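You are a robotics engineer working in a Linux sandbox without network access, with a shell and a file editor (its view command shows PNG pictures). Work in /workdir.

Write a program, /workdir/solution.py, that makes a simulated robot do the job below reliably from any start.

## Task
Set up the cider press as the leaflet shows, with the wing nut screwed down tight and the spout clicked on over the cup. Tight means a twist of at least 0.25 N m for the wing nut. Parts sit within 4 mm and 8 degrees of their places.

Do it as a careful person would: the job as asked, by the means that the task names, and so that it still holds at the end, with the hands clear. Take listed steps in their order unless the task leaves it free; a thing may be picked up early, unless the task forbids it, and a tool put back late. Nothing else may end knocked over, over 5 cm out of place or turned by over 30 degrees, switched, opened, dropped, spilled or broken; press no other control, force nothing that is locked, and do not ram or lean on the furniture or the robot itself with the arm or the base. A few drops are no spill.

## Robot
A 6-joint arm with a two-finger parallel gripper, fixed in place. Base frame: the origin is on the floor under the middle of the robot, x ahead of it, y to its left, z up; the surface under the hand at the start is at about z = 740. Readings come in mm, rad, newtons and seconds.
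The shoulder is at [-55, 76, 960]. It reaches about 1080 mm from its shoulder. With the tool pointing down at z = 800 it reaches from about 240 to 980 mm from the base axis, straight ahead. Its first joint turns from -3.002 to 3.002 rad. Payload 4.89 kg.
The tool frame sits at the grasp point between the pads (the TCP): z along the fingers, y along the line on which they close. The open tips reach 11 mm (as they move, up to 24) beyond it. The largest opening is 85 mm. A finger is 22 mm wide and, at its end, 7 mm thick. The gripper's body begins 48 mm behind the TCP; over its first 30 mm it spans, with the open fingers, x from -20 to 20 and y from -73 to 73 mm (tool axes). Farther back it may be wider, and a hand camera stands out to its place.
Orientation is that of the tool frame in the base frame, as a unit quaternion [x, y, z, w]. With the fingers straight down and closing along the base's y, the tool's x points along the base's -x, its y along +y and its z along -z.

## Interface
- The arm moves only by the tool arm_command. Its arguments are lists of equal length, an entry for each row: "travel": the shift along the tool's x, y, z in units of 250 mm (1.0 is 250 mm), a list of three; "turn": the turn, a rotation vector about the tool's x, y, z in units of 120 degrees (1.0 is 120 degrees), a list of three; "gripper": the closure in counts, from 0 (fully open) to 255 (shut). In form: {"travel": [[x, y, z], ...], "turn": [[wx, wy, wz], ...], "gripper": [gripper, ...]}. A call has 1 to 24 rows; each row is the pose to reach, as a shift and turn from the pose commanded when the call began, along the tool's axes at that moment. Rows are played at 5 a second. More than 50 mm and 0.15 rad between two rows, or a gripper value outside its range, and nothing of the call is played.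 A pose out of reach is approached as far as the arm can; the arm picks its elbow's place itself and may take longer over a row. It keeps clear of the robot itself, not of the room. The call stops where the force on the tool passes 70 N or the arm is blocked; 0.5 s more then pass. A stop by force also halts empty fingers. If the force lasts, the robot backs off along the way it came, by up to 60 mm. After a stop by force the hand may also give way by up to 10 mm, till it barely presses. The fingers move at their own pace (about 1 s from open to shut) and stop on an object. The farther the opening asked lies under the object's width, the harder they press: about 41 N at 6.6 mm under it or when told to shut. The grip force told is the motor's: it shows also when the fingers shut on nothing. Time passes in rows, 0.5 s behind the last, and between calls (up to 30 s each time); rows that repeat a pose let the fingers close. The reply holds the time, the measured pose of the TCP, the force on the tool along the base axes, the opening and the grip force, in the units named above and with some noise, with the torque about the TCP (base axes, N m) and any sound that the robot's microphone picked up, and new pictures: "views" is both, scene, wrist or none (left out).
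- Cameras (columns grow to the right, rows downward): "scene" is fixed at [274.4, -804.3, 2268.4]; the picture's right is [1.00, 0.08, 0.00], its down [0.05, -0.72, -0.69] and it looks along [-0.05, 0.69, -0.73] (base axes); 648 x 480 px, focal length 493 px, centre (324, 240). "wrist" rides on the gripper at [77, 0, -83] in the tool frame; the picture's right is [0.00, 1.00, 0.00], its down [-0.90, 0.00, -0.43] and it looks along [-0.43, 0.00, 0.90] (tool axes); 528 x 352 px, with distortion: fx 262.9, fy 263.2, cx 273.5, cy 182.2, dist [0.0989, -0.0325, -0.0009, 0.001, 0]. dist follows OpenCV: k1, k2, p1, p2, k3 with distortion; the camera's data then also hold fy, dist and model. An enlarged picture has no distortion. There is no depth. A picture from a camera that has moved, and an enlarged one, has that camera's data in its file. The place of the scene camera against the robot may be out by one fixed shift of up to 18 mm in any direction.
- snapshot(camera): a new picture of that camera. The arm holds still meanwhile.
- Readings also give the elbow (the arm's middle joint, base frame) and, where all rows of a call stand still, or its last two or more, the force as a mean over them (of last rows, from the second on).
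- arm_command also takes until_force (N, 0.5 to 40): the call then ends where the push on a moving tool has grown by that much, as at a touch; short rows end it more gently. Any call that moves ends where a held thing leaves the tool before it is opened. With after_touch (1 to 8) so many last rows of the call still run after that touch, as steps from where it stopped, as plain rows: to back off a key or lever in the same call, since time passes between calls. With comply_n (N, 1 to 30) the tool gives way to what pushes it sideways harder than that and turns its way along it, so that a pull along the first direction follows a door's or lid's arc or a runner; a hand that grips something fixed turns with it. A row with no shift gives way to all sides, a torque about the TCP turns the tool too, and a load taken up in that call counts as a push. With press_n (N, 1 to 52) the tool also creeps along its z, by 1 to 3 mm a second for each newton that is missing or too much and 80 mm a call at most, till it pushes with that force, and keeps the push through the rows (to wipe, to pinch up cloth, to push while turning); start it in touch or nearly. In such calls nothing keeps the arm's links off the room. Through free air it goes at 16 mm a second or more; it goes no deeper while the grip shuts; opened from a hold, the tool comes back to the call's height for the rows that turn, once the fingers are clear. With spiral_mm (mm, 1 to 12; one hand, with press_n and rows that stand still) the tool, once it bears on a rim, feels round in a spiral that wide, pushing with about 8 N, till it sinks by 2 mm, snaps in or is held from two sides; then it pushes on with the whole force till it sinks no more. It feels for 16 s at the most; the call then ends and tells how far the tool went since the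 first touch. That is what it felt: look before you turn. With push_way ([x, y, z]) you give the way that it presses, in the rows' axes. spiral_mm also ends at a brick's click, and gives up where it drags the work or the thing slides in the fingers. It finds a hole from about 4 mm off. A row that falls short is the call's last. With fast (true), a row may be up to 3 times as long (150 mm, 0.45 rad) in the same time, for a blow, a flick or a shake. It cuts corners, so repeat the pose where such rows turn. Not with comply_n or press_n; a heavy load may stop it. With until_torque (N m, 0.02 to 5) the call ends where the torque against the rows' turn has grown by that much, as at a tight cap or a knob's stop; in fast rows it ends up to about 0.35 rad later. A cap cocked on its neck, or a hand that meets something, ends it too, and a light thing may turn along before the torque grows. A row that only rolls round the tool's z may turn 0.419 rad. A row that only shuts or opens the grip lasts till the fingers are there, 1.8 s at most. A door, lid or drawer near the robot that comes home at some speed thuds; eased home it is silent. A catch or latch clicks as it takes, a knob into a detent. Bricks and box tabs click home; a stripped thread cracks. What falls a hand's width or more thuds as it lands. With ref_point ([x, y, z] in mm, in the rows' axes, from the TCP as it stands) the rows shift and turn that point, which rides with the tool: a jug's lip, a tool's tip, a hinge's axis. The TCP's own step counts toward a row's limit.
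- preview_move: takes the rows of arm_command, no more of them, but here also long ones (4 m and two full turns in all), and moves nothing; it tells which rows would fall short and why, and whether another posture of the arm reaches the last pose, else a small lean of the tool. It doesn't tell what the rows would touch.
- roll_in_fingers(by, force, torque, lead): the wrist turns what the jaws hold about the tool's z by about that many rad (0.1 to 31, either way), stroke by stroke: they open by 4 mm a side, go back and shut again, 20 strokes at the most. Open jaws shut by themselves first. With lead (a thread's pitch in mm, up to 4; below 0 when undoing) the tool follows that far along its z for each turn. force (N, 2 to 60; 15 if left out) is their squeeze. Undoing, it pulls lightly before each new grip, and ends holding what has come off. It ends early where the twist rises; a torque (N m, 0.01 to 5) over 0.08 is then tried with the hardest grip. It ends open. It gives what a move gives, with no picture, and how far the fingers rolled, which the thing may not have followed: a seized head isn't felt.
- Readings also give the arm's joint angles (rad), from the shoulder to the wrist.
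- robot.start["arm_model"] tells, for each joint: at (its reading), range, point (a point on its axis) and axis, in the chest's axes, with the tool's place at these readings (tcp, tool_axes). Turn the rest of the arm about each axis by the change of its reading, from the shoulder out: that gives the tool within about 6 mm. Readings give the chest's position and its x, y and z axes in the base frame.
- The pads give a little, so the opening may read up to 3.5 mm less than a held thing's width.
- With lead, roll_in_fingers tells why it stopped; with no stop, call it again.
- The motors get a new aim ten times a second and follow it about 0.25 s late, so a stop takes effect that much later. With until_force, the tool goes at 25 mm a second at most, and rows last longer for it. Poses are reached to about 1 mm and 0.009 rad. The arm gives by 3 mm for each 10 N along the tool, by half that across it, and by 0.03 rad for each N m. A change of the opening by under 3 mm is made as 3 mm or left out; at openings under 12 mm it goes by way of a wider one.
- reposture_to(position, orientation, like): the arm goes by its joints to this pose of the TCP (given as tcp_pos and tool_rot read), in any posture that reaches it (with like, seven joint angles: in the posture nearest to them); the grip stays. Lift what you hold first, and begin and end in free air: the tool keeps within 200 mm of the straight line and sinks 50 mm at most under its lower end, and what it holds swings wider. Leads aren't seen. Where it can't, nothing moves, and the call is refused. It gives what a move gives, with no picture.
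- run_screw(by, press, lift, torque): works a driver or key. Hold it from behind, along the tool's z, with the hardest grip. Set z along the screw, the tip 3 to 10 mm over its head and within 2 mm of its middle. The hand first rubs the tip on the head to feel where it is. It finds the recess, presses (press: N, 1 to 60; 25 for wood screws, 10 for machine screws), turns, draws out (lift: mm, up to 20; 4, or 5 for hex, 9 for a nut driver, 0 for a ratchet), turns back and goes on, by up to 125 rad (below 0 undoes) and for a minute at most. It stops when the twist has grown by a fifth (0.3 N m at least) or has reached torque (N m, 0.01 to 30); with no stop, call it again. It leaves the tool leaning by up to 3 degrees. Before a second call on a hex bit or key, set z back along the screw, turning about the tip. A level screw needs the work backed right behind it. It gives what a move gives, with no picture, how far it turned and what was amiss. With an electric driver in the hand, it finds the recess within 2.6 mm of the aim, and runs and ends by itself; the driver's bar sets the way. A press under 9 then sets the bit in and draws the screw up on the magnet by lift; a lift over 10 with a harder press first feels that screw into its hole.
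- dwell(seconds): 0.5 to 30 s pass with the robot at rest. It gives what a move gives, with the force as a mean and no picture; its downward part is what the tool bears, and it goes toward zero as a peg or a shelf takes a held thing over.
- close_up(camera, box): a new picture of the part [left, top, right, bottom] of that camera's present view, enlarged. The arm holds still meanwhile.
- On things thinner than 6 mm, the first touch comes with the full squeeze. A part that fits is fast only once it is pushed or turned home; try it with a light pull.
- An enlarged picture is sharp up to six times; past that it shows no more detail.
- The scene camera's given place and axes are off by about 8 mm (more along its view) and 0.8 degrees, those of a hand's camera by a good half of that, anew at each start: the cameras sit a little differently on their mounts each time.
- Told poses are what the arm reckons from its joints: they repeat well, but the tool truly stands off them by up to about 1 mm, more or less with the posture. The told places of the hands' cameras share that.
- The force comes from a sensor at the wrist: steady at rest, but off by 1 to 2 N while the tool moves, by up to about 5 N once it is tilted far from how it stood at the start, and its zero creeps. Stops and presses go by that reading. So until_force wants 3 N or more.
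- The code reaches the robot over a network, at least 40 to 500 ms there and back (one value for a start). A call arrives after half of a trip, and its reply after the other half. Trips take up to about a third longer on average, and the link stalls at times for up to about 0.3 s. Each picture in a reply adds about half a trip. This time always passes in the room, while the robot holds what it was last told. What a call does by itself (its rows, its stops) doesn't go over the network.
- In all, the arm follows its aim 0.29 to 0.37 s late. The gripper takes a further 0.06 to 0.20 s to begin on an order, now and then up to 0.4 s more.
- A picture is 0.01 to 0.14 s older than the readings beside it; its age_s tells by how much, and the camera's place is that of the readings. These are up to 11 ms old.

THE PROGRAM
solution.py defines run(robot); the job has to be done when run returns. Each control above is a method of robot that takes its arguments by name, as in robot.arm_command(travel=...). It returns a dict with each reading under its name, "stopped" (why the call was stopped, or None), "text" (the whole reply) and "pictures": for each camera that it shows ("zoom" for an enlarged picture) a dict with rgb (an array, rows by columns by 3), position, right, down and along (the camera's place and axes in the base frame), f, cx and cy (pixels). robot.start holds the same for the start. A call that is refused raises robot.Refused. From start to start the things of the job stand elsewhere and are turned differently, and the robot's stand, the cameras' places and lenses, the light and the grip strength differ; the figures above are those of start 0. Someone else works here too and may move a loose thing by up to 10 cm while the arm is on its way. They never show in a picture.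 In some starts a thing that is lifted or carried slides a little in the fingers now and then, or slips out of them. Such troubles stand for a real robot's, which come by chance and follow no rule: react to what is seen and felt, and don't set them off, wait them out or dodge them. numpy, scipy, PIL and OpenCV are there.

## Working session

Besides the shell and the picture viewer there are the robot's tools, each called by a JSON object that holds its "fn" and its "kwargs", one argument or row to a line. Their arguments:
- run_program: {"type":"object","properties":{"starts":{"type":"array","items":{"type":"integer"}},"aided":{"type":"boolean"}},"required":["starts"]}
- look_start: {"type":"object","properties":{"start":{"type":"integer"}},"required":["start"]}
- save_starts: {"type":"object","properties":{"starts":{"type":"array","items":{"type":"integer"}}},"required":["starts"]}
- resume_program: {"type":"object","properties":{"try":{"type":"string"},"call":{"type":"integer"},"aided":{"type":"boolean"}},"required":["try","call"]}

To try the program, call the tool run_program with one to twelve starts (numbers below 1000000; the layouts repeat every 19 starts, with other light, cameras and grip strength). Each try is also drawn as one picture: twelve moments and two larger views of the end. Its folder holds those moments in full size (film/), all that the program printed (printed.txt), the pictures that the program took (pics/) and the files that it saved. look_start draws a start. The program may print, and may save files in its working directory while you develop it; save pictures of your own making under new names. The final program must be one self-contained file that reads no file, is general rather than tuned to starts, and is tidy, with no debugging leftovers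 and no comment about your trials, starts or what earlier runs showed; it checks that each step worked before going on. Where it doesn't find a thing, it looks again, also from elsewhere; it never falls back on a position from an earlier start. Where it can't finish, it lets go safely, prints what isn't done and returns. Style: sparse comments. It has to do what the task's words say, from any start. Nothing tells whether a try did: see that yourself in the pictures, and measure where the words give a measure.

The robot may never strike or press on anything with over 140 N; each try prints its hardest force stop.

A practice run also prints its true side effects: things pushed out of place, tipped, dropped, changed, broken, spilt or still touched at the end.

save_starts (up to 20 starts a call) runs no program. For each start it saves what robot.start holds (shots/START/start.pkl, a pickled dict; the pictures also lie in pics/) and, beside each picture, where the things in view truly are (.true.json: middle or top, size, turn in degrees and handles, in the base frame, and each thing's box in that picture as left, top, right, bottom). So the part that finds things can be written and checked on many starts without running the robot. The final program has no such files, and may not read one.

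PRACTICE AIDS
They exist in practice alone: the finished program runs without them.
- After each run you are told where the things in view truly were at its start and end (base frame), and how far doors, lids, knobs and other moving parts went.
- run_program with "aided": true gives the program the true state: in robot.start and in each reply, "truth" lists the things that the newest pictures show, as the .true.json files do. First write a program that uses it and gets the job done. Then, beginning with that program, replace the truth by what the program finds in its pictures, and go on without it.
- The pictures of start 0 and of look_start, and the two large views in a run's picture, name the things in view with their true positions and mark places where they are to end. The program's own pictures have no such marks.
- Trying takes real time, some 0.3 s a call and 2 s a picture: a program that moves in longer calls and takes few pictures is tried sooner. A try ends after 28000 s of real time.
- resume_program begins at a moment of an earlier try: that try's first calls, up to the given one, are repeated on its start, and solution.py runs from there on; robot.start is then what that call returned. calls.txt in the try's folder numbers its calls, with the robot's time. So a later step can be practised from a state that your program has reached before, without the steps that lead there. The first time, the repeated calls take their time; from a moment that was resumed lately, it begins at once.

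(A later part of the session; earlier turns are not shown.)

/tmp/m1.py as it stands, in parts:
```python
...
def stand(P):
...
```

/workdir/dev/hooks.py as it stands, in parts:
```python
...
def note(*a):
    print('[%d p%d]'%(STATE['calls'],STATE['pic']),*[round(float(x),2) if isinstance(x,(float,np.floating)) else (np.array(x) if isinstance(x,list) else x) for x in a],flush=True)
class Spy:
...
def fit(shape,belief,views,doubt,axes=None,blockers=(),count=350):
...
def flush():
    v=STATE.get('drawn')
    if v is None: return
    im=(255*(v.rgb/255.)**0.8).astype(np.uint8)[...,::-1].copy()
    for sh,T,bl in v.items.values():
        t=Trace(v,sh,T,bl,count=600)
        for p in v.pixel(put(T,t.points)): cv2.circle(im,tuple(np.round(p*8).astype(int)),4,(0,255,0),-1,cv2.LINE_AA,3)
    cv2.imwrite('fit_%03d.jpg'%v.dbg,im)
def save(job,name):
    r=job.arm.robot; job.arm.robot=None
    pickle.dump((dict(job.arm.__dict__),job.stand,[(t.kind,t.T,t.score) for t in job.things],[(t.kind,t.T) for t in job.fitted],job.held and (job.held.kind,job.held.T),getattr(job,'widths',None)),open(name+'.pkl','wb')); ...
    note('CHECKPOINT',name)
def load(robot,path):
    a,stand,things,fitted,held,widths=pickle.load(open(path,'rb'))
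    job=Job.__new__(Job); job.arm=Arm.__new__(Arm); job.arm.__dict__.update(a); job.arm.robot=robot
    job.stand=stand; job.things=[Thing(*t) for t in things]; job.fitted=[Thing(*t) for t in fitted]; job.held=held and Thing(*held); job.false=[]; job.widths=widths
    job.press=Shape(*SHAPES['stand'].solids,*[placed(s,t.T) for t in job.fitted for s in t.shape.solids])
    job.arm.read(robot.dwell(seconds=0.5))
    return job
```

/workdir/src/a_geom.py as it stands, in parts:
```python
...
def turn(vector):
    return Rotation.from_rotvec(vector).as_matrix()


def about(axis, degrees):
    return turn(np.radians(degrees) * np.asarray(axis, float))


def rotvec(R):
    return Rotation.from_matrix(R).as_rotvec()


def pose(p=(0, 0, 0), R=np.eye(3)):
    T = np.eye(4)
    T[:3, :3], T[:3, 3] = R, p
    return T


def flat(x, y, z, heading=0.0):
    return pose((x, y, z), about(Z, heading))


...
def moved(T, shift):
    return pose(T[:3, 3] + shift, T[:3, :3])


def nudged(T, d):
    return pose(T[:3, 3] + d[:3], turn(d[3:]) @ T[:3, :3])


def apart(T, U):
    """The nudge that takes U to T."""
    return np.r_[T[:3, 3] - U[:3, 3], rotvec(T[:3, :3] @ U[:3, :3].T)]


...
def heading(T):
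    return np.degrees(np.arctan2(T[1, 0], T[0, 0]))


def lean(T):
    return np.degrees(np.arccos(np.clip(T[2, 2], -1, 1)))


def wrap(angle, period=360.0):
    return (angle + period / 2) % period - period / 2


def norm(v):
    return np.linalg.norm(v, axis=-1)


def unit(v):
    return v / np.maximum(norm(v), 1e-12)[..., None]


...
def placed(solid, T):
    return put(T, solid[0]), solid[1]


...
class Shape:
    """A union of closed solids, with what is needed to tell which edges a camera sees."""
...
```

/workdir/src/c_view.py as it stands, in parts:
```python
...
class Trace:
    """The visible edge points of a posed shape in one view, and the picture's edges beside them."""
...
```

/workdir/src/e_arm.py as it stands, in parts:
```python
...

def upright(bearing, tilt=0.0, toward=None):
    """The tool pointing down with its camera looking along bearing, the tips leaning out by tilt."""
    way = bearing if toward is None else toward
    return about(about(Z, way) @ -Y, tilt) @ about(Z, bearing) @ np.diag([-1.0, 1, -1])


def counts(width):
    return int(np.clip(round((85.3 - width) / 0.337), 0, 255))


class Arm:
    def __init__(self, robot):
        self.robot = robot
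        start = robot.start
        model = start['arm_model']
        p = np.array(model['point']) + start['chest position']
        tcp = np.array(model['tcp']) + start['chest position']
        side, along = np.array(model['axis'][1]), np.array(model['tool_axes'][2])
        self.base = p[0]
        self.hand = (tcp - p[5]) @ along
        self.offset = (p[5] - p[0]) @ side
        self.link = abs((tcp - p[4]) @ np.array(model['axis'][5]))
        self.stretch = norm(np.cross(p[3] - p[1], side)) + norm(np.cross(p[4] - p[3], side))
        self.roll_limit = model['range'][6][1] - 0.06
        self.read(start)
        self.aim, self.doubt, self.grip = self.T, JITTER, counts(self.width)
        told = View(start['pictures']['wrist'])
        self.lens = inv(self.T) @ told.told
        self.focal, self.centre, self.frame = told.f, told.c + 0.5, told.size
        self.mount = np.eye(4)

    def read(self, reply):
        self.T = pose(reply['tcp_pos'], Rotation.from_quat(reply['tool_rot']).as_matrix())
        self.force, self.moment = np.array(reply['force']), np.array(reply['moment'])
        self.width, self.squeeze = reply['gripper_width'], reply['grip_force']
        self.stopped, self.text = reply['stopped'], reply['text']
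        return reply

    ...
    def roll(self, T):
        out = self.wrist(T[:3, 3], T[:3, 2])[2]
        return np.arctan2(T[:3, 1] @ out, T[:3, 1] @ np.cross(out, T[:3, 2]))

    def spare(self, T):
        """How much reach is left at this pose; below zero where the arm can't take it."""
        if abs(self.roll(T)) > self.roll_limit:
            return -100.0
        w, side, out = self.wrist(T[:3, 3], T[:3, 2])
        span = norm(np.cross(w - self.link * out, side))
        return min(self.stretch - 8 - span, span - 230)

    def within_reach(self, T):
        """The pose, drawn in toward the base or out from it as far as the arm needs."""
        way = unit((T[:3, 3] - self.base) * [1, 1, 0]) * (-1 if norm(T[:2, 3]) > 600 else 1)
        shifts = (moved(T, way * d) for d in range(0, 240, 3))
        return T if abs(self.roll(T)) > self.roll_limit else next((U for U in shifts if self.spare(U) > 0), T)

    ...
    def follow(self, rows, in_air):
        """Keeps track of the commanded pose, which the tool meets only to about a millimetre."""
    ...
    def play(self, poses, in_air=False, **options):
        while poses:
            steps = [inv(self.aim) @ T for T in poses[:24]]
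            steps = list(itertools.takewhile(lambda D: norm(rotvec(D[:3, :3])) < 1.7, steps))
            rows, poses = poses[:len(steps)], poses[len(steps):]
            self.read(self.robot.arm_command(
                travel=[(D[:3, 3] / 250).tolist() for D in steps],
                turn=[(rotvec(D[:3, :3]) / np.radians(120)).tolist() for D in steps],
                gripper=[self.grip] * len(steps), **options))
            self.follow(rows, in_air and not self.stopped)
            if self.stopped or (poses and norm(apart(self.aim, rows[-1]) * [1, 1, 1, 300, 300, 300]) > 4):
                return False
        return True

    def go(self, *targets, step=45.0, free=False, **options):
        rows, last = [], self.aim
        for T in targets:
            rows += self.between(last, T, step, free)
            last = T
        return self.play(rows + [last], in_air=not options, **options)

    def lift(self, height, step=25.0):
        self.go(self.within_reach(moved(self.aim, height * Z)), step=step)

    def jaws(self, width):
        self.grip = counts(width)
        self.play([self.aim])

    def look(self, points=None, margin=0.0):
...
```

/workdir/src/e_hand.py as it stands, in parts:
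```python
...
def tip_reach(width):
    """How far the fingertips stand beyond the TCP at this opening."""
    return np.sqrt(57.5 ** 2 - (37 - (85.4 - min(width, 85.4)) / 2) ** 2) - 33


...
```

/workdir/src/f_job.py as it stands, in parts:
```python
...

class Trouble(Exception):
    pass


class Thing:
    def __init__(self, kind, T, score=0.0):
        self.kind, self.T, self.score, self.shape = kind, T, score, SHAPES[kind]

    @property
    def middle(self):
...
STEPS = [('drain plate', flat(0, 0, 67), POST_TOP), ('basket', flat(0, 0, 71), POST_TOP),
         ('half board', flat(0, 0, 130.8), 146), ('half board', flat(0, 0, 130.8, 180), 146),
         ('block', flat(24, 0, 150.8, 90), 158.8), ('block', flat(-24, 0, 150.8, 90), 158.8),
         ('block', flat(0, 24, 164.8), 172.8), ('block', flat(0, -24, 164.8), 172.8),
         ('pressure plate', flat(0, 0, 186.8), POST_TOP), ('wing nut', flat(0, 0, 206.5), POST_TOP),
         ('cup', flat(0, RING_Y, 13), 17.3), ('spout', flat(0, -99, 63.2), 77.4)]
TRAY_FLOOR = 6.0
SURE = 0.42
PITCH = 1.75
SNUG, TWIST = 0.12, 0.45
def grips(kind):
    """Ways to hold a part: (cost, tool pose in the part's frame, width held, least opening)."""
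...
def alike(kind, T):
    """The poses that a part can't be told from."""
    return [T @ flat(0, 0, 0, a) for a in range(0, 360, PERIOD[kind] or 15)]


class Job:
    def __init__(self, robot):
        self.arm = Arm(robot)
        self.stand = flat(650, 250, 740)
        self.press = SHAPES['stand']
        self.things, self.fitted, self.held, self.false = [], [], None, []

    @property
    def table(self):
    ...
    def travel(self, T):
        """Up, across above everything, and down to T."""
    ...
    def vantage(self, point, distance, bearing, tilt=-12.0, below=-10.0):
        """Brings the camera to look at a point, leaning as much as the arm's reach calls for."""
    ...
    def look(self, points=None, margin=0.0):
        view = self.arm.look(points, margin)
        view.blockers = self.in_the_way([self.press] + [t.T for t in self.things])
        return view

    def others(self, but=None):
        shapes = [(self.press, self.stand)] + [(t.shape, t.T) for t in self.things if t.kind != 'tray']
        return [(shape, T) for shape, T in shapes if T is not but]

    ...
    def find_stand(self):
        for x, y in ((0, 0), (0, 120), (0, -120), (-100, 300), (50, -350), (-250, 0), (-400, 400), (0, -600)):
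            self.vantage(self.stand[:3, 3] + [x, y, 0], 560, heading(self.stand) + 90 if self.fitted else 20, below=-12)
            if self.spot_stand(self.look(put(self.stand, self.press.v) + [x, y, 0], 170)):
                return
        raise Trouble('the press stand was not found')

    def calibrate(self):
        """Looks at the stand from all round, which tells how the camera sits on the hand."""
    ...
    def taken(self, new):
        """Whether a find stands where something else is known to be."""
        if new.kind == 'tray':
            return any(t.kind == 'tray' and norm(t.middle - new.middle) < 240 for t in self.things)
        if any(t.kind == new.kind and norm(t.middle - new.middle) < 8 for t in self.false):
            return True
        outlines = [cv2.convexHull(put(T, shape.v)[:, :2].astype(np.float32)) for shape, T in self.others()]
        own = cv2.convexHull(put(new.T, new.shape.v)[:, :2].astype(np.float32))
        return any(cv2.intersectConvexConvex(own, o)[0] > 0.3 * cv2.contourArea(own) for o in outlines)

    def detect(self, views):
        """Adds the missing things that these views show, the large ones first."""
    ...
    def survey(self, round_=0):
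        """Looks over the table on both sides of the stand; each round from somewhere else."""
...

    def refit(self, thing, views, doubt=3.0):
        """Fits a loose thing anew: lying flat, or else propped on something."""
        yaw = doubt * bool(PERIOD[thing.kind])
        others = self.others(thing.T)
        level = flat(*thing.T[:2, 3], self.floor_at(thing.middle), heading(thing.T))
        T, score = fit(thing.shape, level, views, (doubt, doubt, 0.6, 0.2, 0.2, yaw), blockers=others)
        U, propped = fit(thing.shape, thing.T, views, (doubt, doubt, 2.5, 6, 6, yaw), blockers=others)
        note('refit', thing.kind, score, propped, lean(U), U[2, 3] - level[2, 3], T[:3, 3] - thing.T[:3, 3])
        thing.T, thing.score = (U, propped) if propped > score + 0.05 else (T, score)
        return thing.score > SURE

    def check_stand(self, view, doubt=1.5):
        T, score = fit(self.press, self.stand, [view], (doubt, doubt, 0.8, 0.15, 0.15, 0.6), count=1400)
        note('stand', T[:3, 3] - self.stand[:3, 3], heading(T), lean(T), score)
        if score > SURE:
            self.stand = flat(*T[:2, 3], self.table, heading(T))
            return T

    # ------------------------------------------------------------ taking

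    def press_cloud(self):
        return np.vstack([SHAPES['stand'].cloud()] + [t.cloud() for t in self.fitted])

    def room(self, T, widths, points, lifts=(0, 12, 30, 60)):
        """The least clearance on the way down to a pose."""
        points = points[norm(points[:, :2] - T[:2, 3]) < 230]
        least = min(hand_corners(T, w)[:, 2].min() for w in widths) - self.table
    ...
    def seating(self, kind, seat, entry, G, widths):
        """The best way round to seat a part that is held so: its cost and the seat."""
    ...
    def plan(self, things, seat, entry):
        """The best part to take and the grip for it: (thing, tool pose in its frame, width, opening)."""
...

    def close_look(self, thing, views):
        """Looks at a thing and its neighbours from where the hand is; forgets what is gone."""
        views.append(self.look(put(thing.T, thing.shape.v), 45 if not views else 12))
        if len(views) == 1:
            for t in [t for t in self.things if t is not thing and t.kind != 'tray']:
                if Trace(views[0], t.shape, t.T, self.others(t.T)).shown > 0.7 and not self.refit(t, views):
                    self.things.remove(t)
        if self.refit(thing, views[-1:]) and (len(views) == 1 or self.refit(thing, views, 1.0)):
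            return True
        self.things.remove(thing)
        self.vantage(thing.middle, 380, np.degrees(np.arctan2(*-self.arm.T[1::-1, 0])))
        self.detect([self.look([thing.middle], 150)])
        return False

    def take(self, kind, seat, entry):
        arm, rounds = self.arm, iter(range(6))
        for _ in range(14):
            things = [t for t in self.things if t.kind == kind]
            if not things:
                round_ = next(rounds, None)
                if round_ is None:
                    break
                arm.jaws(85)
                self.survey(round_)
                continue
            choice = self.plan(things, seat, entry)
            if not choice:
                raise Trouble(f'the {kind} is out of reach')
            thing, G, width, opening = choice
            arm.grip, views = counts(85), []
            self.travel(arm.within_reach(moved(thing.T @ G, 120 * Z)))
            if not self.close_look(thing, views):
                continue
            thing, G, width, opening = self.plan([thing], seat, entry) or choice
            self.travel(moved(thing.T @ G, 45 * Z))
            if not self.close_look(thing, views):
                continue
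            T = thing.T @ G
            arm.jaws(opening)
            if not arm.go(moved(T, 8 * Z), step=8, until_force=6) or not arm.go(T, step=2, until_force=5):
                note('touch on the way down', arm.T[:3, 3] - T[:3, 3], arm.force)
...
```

{"fn": "resume_program", "kwargs": {
  "try": "015_start1",
  "call": 409
}}

```text
start 1: the program ran to its end; ended at 798 s after 35 calls; force stops 0; side effects: cider base is still touched; cider spout is still touched; picture: runs/016_start1/film.png
truly, at the start (base frame, mm): cider press stand middle [649.0, 282.0, 852.0], turned -45.0 degrees; drain plate middle [423.0, 379.0, 756.0], turned -52.0 degrees; apple pulp basket middle [435.0, 547.0, 783.0], turned -52.0 degrees; half board middle [853.0, 193.0, 760.0], turned -45.0 degrees; half board middle [949.0, 97.0, 760.0], turned -45.0 degrees; press block middle [725.0, 127.0, 757.0], turned 45.0 degrees; press block middle [729.0, 84.0, 757.0], turned -132.0 degrees; press block middle [813.0, 81.0, 757.0], turned -152.0 degrees; press block middle [827.0, 26.0, 757.0], turned 45.0 degrees; pressure plate middle [907.0, 9.0, 756.0], turned -45.0 degrees; cider cup middle [544.0, 473.0, 766.0], turned 115.0 degrees; wing nut middle [708.0, -16.0, 754.0], turned -33.0 degrees; juice spout middle [352.0, 471.0, 758.0], turned -135.0 degrees
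truly, at the end (base frame, mm): cider press stand middle [601.0, 253.0, 852.0], turned -44.0 degrees; drain plate middle [624.0, 277.0, 818.0], turned -81.0 degrees; apple pulp basket middle [624.0, 278.0, 849.0], turned -45.0 degrees; half board middle [645.0, 300.0, 885.0], turned -45.0 degrees; half board middle [604.0, 256.0, 885.0], turned 136.0 degrees; press block middle [609.0, 259.0, 916.0], turned 136.0 degrees; press block middle [641.0, 294.0, 916.0], turned 136.0 degrees; press block middle [642.0, 261.0, 902.0], turned -134.0 degrees; pressure plate middle [625.0, 277.0, 937.0], turned 46.0 degrees; cider cup middle [539.0, 190.0, 774.0], turned 85.0 degrees; wing nut middle [624.0, 277.0, 961.0], turned -17.0 degrees; juice spout middle [555.0, 207.0, 816.0], turned -44.0 degrees; painted tray middle [425.0, 470.0, 747.0], turned -52.0 degrees; painted tray middle [836.0, 80.0, 747.0], turned -45.0 degrees; cider press leaflet middle [891.0, 499.0, 873.0], turned -44.0 degrees
 -105.27   63.92] [  -0.11 -104.96   63.7 ] [0.64 1.2  0.5 ] [-0.14  0.06  0.02] None 
[14 p0] back [  -0.48 -104.06   63.92] [  -0.11 -103.96   63.7 ] [0.64 0.49 0.1 ] [-0.08  0.07  0.02] None 
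[15 p0] back [  -0.05 -103.07   64.12] [  -0.11 -102.96   63.7 ] [ 0.36  0.63 -0.1 ] [-0.08  0.01  0.03] None 
[16 p0] back [  -0.54 -101.73   64.02] [  -0.11 -101.96   63.7 ] [ 0.57  0.7  -0.5 ] [-0.08  0.03  0.  ] None 
[17 p0] back [  -0.11 -100.88   64.22] [  -0.11 -100.96   63.7 ] [ 0.57  0.85 -0.1 ] [-0.11  0.05  0.  ] None 
[18 p0] back [   0.12 -100.75   64.33] [ -0.11 -99.96  63.7 ] [-0.43 -1.84  0.2 ] [-0.18  0.05  0.02] None 
[19 p0] back [   0.06 -100.71   64.35] [ -0.11 -98.96  63.7 ] [ 1.32 -4.18  0.5 ] [-0.25  0.06  0.01] None 
[19 p0] CHECKPOINT sq
[20 p0] ease [   0.07 -100.74   64.33] [  -0.11 -100.16   63.7 ] [ 0.71 -0.29 -0.3 ] [-0.14  0.04  0.  ] None 
[21 p0] push [   0.   -100.71   64.22] [  -0.11 -100.16   62.7 ] [ 0.28 -0.28  2.2 ] [-0.05  0.06  0.01] None 
[22 p0] push [   0.1  -100.71   64.22] [  -0.11 -100.16   61.7 ] [ 0.14 -0.57  5.2 ] [-0.05  0.12  0.01] None 
[23 p0] push [   0.02 -100.72   64.11] [  -0.11 -100.16   60.7 ] [-0.15 -1.27  7.  ] [-0.01  0.21  0.02] None 
[24 p0] push [   0.09 -100.71   64.12] [  -0.11 -100.16   59.7 ] [ 1.61 -3.19  9.8 ] [-0.07  0.16  0.  ] None 
[25 p0] push [  -0.09 -101.17   63.91] [  -0.11 -100.16   58.7 ] [-1.5  -3.74 12.3 ] [-0.06  0.12  0.01] None heard: snap
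[26 p0] push [  -0.   -101.38   63.83] [  -0.11 -100.16   57.7 ] [-0.03 -6.93 15.6 ] [-0.15  0.16  0.01] None 
[27 p0] push [  -0.07 -101.31   63.83] [  -0.11 -100.16   56.7 ] [-0.74 -7.49 17.7 ] [-0.18  0.09  0.  ] None 
[28 p0] push [   0.14 -101.71   63.12] [  -0.11 -100.16   55.7 ] [-3.5  -7.13 19.3 ] [-0.14  0.1   0.04] None 
[29 p0] push [   0.22 -101.55   62.83] [  -0.11 -100.16   54.7 ] [-0.96 -7.7  19.5 ] [-0.2   0.09  0.01] None 
[30 p0] push [   0.21 -101.31   62.63] [  -0.11 -100.16   53.7 ] [-1.03 -8.34 21.7 ] [-0.16  0.16  0.04] None 
[31 p0] push [   0.07 -101.25   62.52] [  -0.11 -100.16   52.7 ] [-3.85 -7.48 25.  ] [-0.15  0.27  0.08] None 
[32 p0] push [   0.13 -101.1    62.51] [  -0.11 -100.16   51.7 ] [-0.74 -6.93 27.  ] [-0.13  0.29  0.06] None 
[33 p0] push [   0.13 -101.14   62.4 ] [  -0.11 -100.16   50.7 ] [-3.35 -5.85 29.2 ] [-0.1   0.34  0.07] None 
[34 p0] push [   0.13 -101.14   62.4 ] [  -0.11 -100.16   49.7 ] [-3.21 -6.   29.1 ] [-0.08  0.36  0.06] None 
[35 p1] held [-0.39 -0.02 -0.64] [ 0.25 -1.53  0.22] 0.83
```

```bash
cd /workdir; head -14 runs/016_start1/printed.txt; grep -B1 -A1 snap runs/016_start1/log.txt | cut -c1-900; cp runs/016_start1/fit_001.jpg /tmp/o.jpg
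```

```text
[2 p0] up [  0.04 -98.9   71.82] [  0.   -98.97  70.95] [ 0.43  0.56 -0.2 ] [-0.08  0.03  0.02] None 
[3 p0] fwd [  -0.76 -104.91   71.62] [  -0.11 -104.96   71.2 ] [ 0.22  0.78 -0.2 ] [-0.11  0.01  0.02] None 
[4 p0] down [  -0.77 -105.19   70.62] [  -0.11 -104.96   70.2 ] [ 0.07  0.64 -0.2 ] [-0.09 -0.01  0.01] None 
[5 p0] down [  -0.83 -104.84   69.42] [  -0.11 -104.96   69.2 ] [ 0.36  0.63 -0.4 ] [-0.09  0.02  0.01] None 
[6 p0] down [  -0.48 -104.91   68.22] [  -0.11 -104.96   68.2 ] [ 0.36  0.63 -0.2 ] [-0.08  0.01  0.02] None 
[7 p0] down [  -0.55 -104.98   67.52] [  -0.11 -104.96   67.2 ] [ 0.57  0.7  -0.4 ] [-0.09  0.04  0.01] None 
[8 p0] down [  -0.62 -105.05   66.22] [  -0.11 -104.96   66.2 ] [0.57 0.7  0.  ] [-0.11  0.04  0.01] None 
[9 p0] down [   0.01 -105.55   65.32] [  -0.11 -104.96   65.2 ] [ 0.57  0.7  -0.1 ] [-0.11  0.04  0.02] None 
[10 p0] down [  -0.27 -105.27   64.12] [  -0.11 -104.96   64.2 ] [ 0.07  0.64 -0.4 ] [-0.11 -0.01  0.03] None 
[11 p0] down [  -0.34 -105.24   63.92] [  -0.11 -104.96   63.2 ] [0.85 0.7  2.2 ] [-0.08  0.12  0.02] None 
[12 p0] down [  -0.27 -105.31   63.92] [  -0.11 -104.96   62.2 ] [0.21 0.07 5.4 ] [-0.08  0.12  0.04] None 
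[13 p0] ease [  -0.27 -105.27   63.92] [  -0.11 -104.96   63.7 ] [0.64 1.2  0.5 ] [-0.14  0.06  0.02] None 
[14 p0] back [  -0.48 -104.06   63.92] [  -0.11 -103.96   63.7 ] [0.64 0.49 0.1 ] [-0.08  0.07  0.02] None 
[15 p0] back [  -0.05 -103.07   64.12] [  -0.11 -102.96   63.7 ] [ 0.36  0.63 -0.1 ] [-0.08  0.01  0.03] None 
[25] arm_command {}
   clock: 787.6 | tcp_pos: [557.4, 209.4, 843.3] | tool_rot: [-0.388, 0.921, -0.007, -0.008] | force: [-3.7, -1.6, 12.3] | moment: [0.04, 0.13, 0.01] | gripper_width: 27.9 | grip_force: 24.1 | joint angles: [0.155, 0.351, 0.0, 1.99, 2.328, 1.59, -0.641] | elbow: [203.1, 29.9, 1359.1] | joints allow a turn about the tool's z of: [3.665, -2.269] | chest position: [-0.2, 0.0, 960.0] | chest axes: [[1.0, 0.0, 0.0003], [0.0, 1.0, 0.0001], [-0.0003, -0.0001, 1.0]] | heard: snap
[26] arm_command {}
```

View /workdir/runs/016_start1/fit_001.jpg

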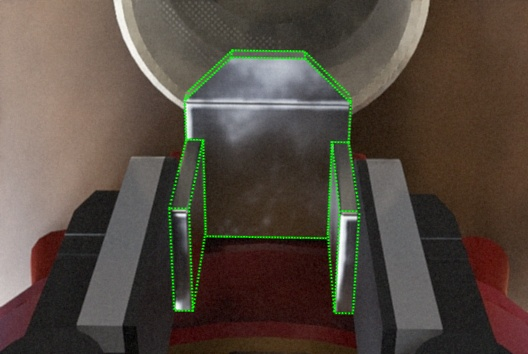

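```bash
cd /workdir; cp -r src /tmp/src_v2; python3 - <<'E'
s=open('src/e_arm.py').read()
s=s.replace('''def upright(''','''class Trouble(Exception):
    """The job can't go on."""


class Slip(Exception):
    """The held part has left the fingers."""


def upright(''',1)
s=s.replace("        self.mount = np.eye(4)\n","        self.mount, self.holds = np.eye(4), None\n")
s=s.replace('''            self.follow(rows, in_air and not self.stopped)
''','''            self.follow(rows, in_air and not self.stopped)
            if self.holds and (self.width < self.holds - 5 or 'left the tool' in self.text):
                self.holds = None
                raise Slip
''')
s=s.replace('''    def jaws(self, width):
        self.grip = counts(width)
        self.play([self.aim])
''','''    def nudge(self, shift):
        self.play([moved(self.aim, shift)] * 2)

    def jaws(self, width):
        self.grip, self.holds = counts(width), None
        self.play([self.aim])

    def grasp(self, width):
        """Shuts on something of this width. Returns whether it is there."""
        self.jaws(width - 12)
        if -4 < self.width - width < 2.5 and self.squeeze > 5:
            self.holds = self.width
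        return bool(self.holds)
''')
open('src/e_arm.py','w').write(s)

s=open('src/f_job.py').read()
s=s.replace('''class Trouble(Exception):
    pass


''','')
s=s.replace("flat(0, RING_Y, 13), 17.3)","flat(0, RING_Y, 13.7), 17.3)")
a=s.index("    def check_stand("); b=s.index("    # ------------------------------------------------------------ taking")
s=s[:a]+'''    def measure_stand(self):
        """Finds the stand anew after it has moved."""
        for _ in range(3):
            self.find_stand()
            views = []
            for bearing, tilt in ((90, 10), (0, 0), (180, 0)):
                self.vantage(put(self.stand, [0, -15, 90]), 370, heading(self.stand) + bearing, tilt, -12)
                views.append(self.look(put(self.stand, self.press.v), 14))
            T, score = fit(self.press, self.stand, views, (3, 3, 0.5, 0, 0, 1), count=900)
            note('measured stand', T[:3, 3] - self.stand[:3, 3], heading(T), score)
            if score > SURE:
                self.stand = flat(*T[:2, 3], self.table, heading(T))
                return
        raise Trouble('the press stand could not be measured')

    def check_stand(self, view):
        """The stand's pose as this view bears it out, or None if it has moved."""
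        T, score = fit(self.press, self.stand, [view], (1.5, 1.5, 0.8, 0.15, 0.15, 0.6), count=1400)
        d = apart(T, self.stand)
        note('stand', d[:3], np.degrees(d[5]), score)
        if score > SURE and norm(d[:2]) < 2.5:
            seen = nudged(self.stand, 0.6 * d)
            self.stand = nudged(self.stand, 0.25 * d * [1, 1, 0, 0, 0, 1])
            return seen

'''+s[b:]
a=s.index("    def close_look(")
s=s[:a]+'''    def close_look(self, thing, views):
        """Looks at a thing and its neighbours from where the hand is; forgets what is gone."""
        views.append(self.look(put(thing.T, thing.shape.v), 45 if not views else 12))
        if len(views) == 1:
            for t in [t for t in self.things if t is not thing and t.kind != 'tray']:
                if Trace(views[0], t.shape, t.T, self.others(t.T)).shown > 0.7 and not self.refit(t, views):
                    self.things.remove(t)
        if self.refit(thing, views[-1:]) and (len(views) == 1 or self.refit(thing, views, 1.0)):
            return True
        self.things.remove(thing)
        self.doubted.append(thing)
        self.look_round(thing.middle)
        return False

    def reach_down(self, T, up):
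        """Brings the open fingers down round a part. Returns whether they got there."""
        arm = self.arm
        if arm.go(moved(T, 8 * up), step=8, until_force=6) and arm.go(T, step=2, until_force=5):
            return True
        note('touch on the way down', arm.T[:3, 3] - T[:3, 3], arm.force)
        near = arm.T[2, 3] - T[2, 3] < 3
        arm.go(moved(arm.aim, (1 if near else 45) * up), step=15)
        return near

    def take(self, kind, seat, entry):
        arm, rounds = self.arm, iter(range(6))
        for _ in range(16):
            arm.jaws(85)
            things = [t for t in self.things if t.kind == kind]
            if not things:
                round_ = next(rounds, None)
                if round_ is None:
                    break
                self.survey(round_)
                continue
            choice = self.plan(things, seat, entry)
            if not choice:
                raise Trouble(f'the {kind} is out of reach')
            thing, G, width, opening = choice
            views = []
            self.travel(arm.within_reach(moved(thing.T @ G, 120 * Z)))
            if not self.close_look(thing, views):
                continue
            thing, G, width, opening = self.plan([thing], seat, entry) or choice
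            up = way_up(thing.T @ G)
            self.travel(moved(thing.T @ G, 45 * up))
            if not self.close_look(thing, views):
                continue
            T = thing.T @ G
            arm.jaws(opening)
            arm.go(moved(T, 45 * up))
            if not self.reach_down(T, up):
                continue
            got = arm.grasp(width)
            note('gripped', arm.width, arm.squeeze, arm.force, arm.T[:3, 3] - T[:3, 3])
            if got:
                self.things.remove(thing)
                self.held, self.widths = Thing(kind, inv(G)), (grips(kind)[0][3], width)
                arm.lift(40, step=10)
                note('lifted', arm.width, arm.squeeze, arm.force, arm.moment)
                return
            arm.jaws(opening)
            arm.go(moved(T, 45 * up), step=15)
        raise Trouble(f'the {kind} could not be found and taken')

    # ------------------------------------------------------------ seating

    def check_held(self):
        """Measures how the part sits in the fingers."""
        held, T = self.held, self.arm.T
        view = self.look(put(T @ held.T, held.shape.v), 10)
        view.blockers = view.blockers[:1]
        pads = T @ pose(Z * (tip_reach(self.arm.width) - 6))
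        fits = [fit(held.shape, T @ held.T, [view], doubt, pads, count=600)
                for doubt in ((1.2, 0.8, 1.2, 2, 2, 2), (4, 0.8, 4, 1.5, 9, 1.5), (3, 1, 3, 6, 6, 6))]
        U, score = max(zip(fits, (0.03, 0.01, 0)), key=lambda f: f[0][1] + f[1])[0]
        D = inv(T) @ U
        note('held', D[:3, 3] - held.T[:3, 3], np.degrees(rotvec(D[:3, :3] @ held.T[:3, :3].T)), [f[1] for f in fits])
        if score > SURE - 0.05:
            held.T = D
        return score > SURE - 0.05

    def line_up(self, seat, entry):
        """Brings the held part over its seat. Returns the tool's pose that puts it there."""
        arm, held = self.arm, self.held
        hover = (entry - seat[2, 3] + 14) * Z
        for _ in range(3):
            self.travel(moved(self.stand @ seat @ inv(held.T), hover))
            for _ in range(4):
                self.check_held()
                S = self.check_stand(self.look(put(self.stand, self.press.v), 10))
                if S is None:
                    break
                T = S @ seat @ inv(held.T)
                off = apart(moved(S @ seat, hover), arm.T @ held.T)
                note('off', off[:3], np.degrees(off[3:]))
                arm.go(moved(T, hover))
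                if norm(off[:2]) < 1.5 and norm(off[3:]) < 0.04:
                    return T
            self.measure_stand()
        raise Trouble(f'the {held.kind} could not be lined up with the press')

    def lower(self, T, depth, enough=2.5):
        """Lowers the hand by touch, giving way where the part rubs; depth is how far above T the part first
        meets something. Returns whether it came within enough of T."""
        arm, free = self.arm, self.arm.force
        legs = [(depth + 3, 5, 5), (max(depth - 8, 3), 1.5, 5), (4, 5, 7), (-3, 1, 5)]
        for _ in range(4):
            for height, step, force in legs:
                if arm.aim[2, 3] - T[2, 3] > height + 0.5:
                    done = arm.go(moved(T, height * Z), step=step, until_force=force)
                    note('lower', height, arm.T[:3, 3] - T[:3, 3], arm.force - free, bool(arm.stopped))
                    if not done or arm.force[2] - free[2] > 3:
                        break
            if arm.T[2, 3] - T[2, 3] < enough:
                return True
            arm.nudge(-Z * max(0, 6 - arm.force[2] + free[2]) / 3)
            aside = (arm.force - free) * [1, 1, 0]
            note('aside', arm.T[:3, 3] - T[:3, 3], arm.force - free)
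            if norm(aside) < 1.5:
                break
            T = moved(T, 0.8 * unit(aside))
            arm.go(moved(T, (arm.T[2, 3] - T[2, 3] + 1.5) * Z), step=3)
        return arm.T[2, 3] - T[2, 3] < enough

    def set_down(self, seat, entry, enough=2.5):
        """Lowers the held part onto its seat, feeling round it if need be. Returns the tool's pose for that seat."""
        arm = self.arm
        for k in range(10):
            aside = about(Z, 100 * k) @ X * (1.3 + 0.1 * k) * (k > 1)
            T = moved(self.line_up(seat, entry), aside)
            self.zero = arm.moment[2]
            if self.lower(T, entry - seat[2, 3], enough):
                return T
            arm.go(moved(arm.aim, (T[2, 3] + entry - seat[2, 3] + 14 - arm.aim[2, 3]) * Z), step=8)
        raise Trouble(f'the {self.held.kind} would not go into its place')

    def let_go(self, lift):
        arm = self.arm
        arm.jaws(self.widths[0])
        self.held = None
        arm.lift(15, step=4)
        arm.lift(lift, step=25)

    def in_place(self, kind, seat):
        """Whether the part is seen in its seat."""
        shape = SHAPES[kind]
        self.arm.jaws(85)
        for bearing in (None, 90, 20, 160):
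            if bearing is not None:
                self.vantage(put(self.stand @ seat, shape.middle), 280, heading(self.stand) + bearing, 0, -12)
            view = self.look(put(self.stand @ seat, shape.v), 30)
            whole = Shape(*self.press.solids, *[placed(solid, seat) for solid in shape.solids])
            S, around = fit(whole, self.stand, [view], (1, 1, 0.8, 0.15, 0.15, 0.5), count=1400)
            T, score = fit(shape, S @ seat, [view], (1.5, 1.5, 1.5, 2, 2, 2 * bool(PERIOD[kind])), blockers=[(self.press, S)])
            d = apart(T, S @ seat)
            note('seated', kind, d[:3], np.degrees(d[3:]), score, around)
            if score > SURE and norm(d[:3]) < 3 and norm(d[3:]) < np.radians(4.5):
                self.fitted.append(Thing(kind, seat))
                self.press = whole
                return True
        return False

    # ------------------------------------------------------------ the nut and the spout

    def stroke(self, axis, gap, twist):
        """Turns the gripped nut by up to half a turn; gap is its height over the plate. Returns the twist reached."""
        arm, start, done = self.arm, self.arm.aim, 0.0
        push = 1.2 * (gap > 9)

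        def turned(angle):
            return axis @ flat(0, 0, -PITCH * angle / 360 - push * min(1, angle / 20), -angle) @ inv(axis) @ start

        most = 0
        while most < 180 and arm.spare(turned(most + 4)) > 0 and arm.roll(turned(most + 4)) > arm.roll(turned(most)):
            most += 4
        snug = twist >= SNUG
        while done < most - 1 and twist < TWIST:
            running = not snug and gap - PITCH * (done + 90) / 360 > 1.2
            span = min(most - done, 90 if running else 4 if snug else 16)
            rows = [turned(a) for a in np.linspace(done, done + span, int(span / 7) + 2)[1:]]
            arm.play(rows + rows[-1:], **({'until_torque': 0.25} if running else {}))
            done = 90 + wrap(heading(start) - heading(arm.aim) - 90)
            twist = SNUG if arm.stopped else arm.moment[2] - self.zero
            snug = twist >= SNUG or (snug and done < 12)
            note('twist', done, twist, arm.T[:3, 3] - arm.aim[:3, 3], arm.force, arm.moment, arm.width, bool(arm.stopped))
        return twist

    def screw(self, T):
        """Screws the nut down from the post's end, taking a new grip for each half turn."""
        arm, shape, seated, twist = self.arm, self.held.shape, (T @ self.held.T)[2, 3], 0.0
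        N, (_, G, width, _) = arm.aim @ self.held.T, grips('wing nut')[0]
        for _ in range(26):
            spins = range(0, 180, 15)
            try:
                if arm.holds:
                    twist, spins = self.stroke(flat(*N[:3, 3]), N[2, 3] - seated, twist), [0]
            except Slip:
                note('nut slipped')
            N, clear = arm.T @ self.held.T, 30 * Z * (len(spins) > 1)
            arm.jaws(85)
            self.held, self.zero = None, arm.moment[2]
            arm.go(moved(arm.aim, clear))
            view = self.look(put(N, shape.v), 10)
            N, score = max((fit(shape, N @ flat(0, 0, 0, a), [view], (1, 1, 1, 0.5, 0.5, 4), count=600) for a in spins),
                           key=lambda f: f[1])
            note('nut', N[:3, 3] - [*self.stand[:2, 3], seated], lean(N), score)
            if score < SURE or (twist >= TWIST and N[2, 3] - seated > 3):
                break
            if twist >= TWIST:
                return heading(inv(self.stand) @ N)
            N = min(alike('wing nut', flat(*N[:3, 3], heading(N))), key=lambda U: abs(arm.roll(U @ G) + 1.35))
            arm.go(moved(N @ G, clear), N @ G)
            self.zero = (self.zero + arm.moment[2]) / 2
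            self.held = Thing('wing nut', inv(G))
            arm.grasp(width)
            note('regrip', arm.width, arm.force, arm.T[:3, 3] - arm.aim[:3, 3])
        raise Trouble('the wing nut could not be screwed down tight')

    def click_on(self, seat, entry):
        """Sets the spout on its ledge, slides it back against the pan and pushes till it snaps in."""
        arm = self.arm
        for _ in range(4):
            self.set_down(moved(seat, -3.5 * Y), entry)
            back = self.stand[:3, 1]
            arm.nudge(0.3 * Z)
            free = arm.force
            for _ in range(8):
                arm.nudge(back)
                note('back', arm.force - free)
                if (free - arm.force) @ back > 2.5:
                    arm.nudge(-back * (free - arm.force) @ back * 0 - 1.2 * back)
                    break
            rest, fast = arm.aim, False
            while not fast and arm.force[2] - free[2] < 30 and rest[2, 3] - arm.aim[2, 3] < 16:
                arm.nudge(-Z)
                fast = 'snap' in arm.text or 'click' in arm.text
                note('push', arm.T[:3, 3] - rest[:3, 3], arm.force - free, fast)
            arm.go(moved(arm.aim, Z * (arm.force[2] - free[2]) / 2.6), step=3)
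            if fast or not arm.go(moved(arm.aim, 12 * Z), step=1, until_force=4):
                return
        raise Trouble('the spout would not click on')

    # ------------------------------------------------------------ the steps

    def place(self, seat, entry):
        """Puts the held part in its place. Returns the seat, turned as the part is."""
        kind = self.held.kind
        seat = self.seating(kind, seat, entry, inv(self.held.T), self.widths)[1]
        if kind == 'wing nut':
            seat = flat(*seat[:3, 3], self.screw(self.set_down(seat, entry, enough=entry - seat[2, 3] - 3.5)))
        elif kind == 'spout':
            self.click_on(seat, entry)
        else:
            self.set_down(seat, entry)
        self.let_go(max(50, POST_TOP - seat[2, 3]))
        return seat

    def step(self, kind, seat, entry):
        try:
            self.take(kind, seat, entry)
            if self.in_place(kind, self.place(seat, entry)):
                return
        except Slip:
            note('SLIP', kind, put(inv(self.stand) @ self.arm.T @ self.held.T, self.held.shape.middle), self.arm.text)
            where = put(self.arm.T @ self.held.T, self.held.shape.middle)
            self.held = None
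            self.arm.jaws(85)
            save(self, 'slip')
            self.look_round(where * [1, 1, 0] + self.table * Z)
        raise Trouble(f'the {kind} is not in its place')
'''
s=s.replace("arm.nudge(-back * (free - arm.force) @ back * 0 - 1.2 * back)","arm.nudge(-1.2 * back)")
s=s.replace('''    def refit(self''','''    def look_round(self, point):
        self.vantage(point, 380, np.degrees(np.arctan2(*-self.arm.T[1::-1, 0])))
        self.detect([self.look([point], 150)])

    def refit(self''')
s=s.replace("if any(t.kind == new.kind and norm(t.middle - new.middle) < 8 for t in self.false):","if sum(t.kind == new.kind and norm(t.middle - new.middle) < 8 for t in self.doubted) > 1:")
s=s.replace("self.things, self.fitted, self.held, self.false = [], [], None, []","self.things, self.fitted, self.doubted = [], [], []\n        self.held, self.widths, self.zero = None, None, 0.0")
s=s.replace('''class Job:''','''def way_up(T):
    """The direction nearest to the vertical in which the fingers slide off a part."""
    return unit(Z - T[2, 1] * T[:3, 1])


class Job:''')
open('src/f_job.py','w').write(s)
s=open('dev/hooks.py').read()
s=s.replace("job.false=[]","job.doubted=[]; job.zero=0; job.arm.holds=a.get('holds')")
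open('dev/hooks.py','w').write(s)
E
cat > solution.py <<'E'
exec(open('/workdir/dev/hooks.py').read())
def run(robot):
    job=Job(Spy(robot))
    try:
        job.calibrate(); job.survey(); save(job,'s0')
        for i,st in enumerate(STEPS):
            job.step(*st); save(job,'s%d'%(i+1))
        print('ALL DONE')
    except Trouble as e: print('TROUBLE',e)
    finally: flush()
E
cp solution.py dev/driver.py
```

```text
(no output)
```

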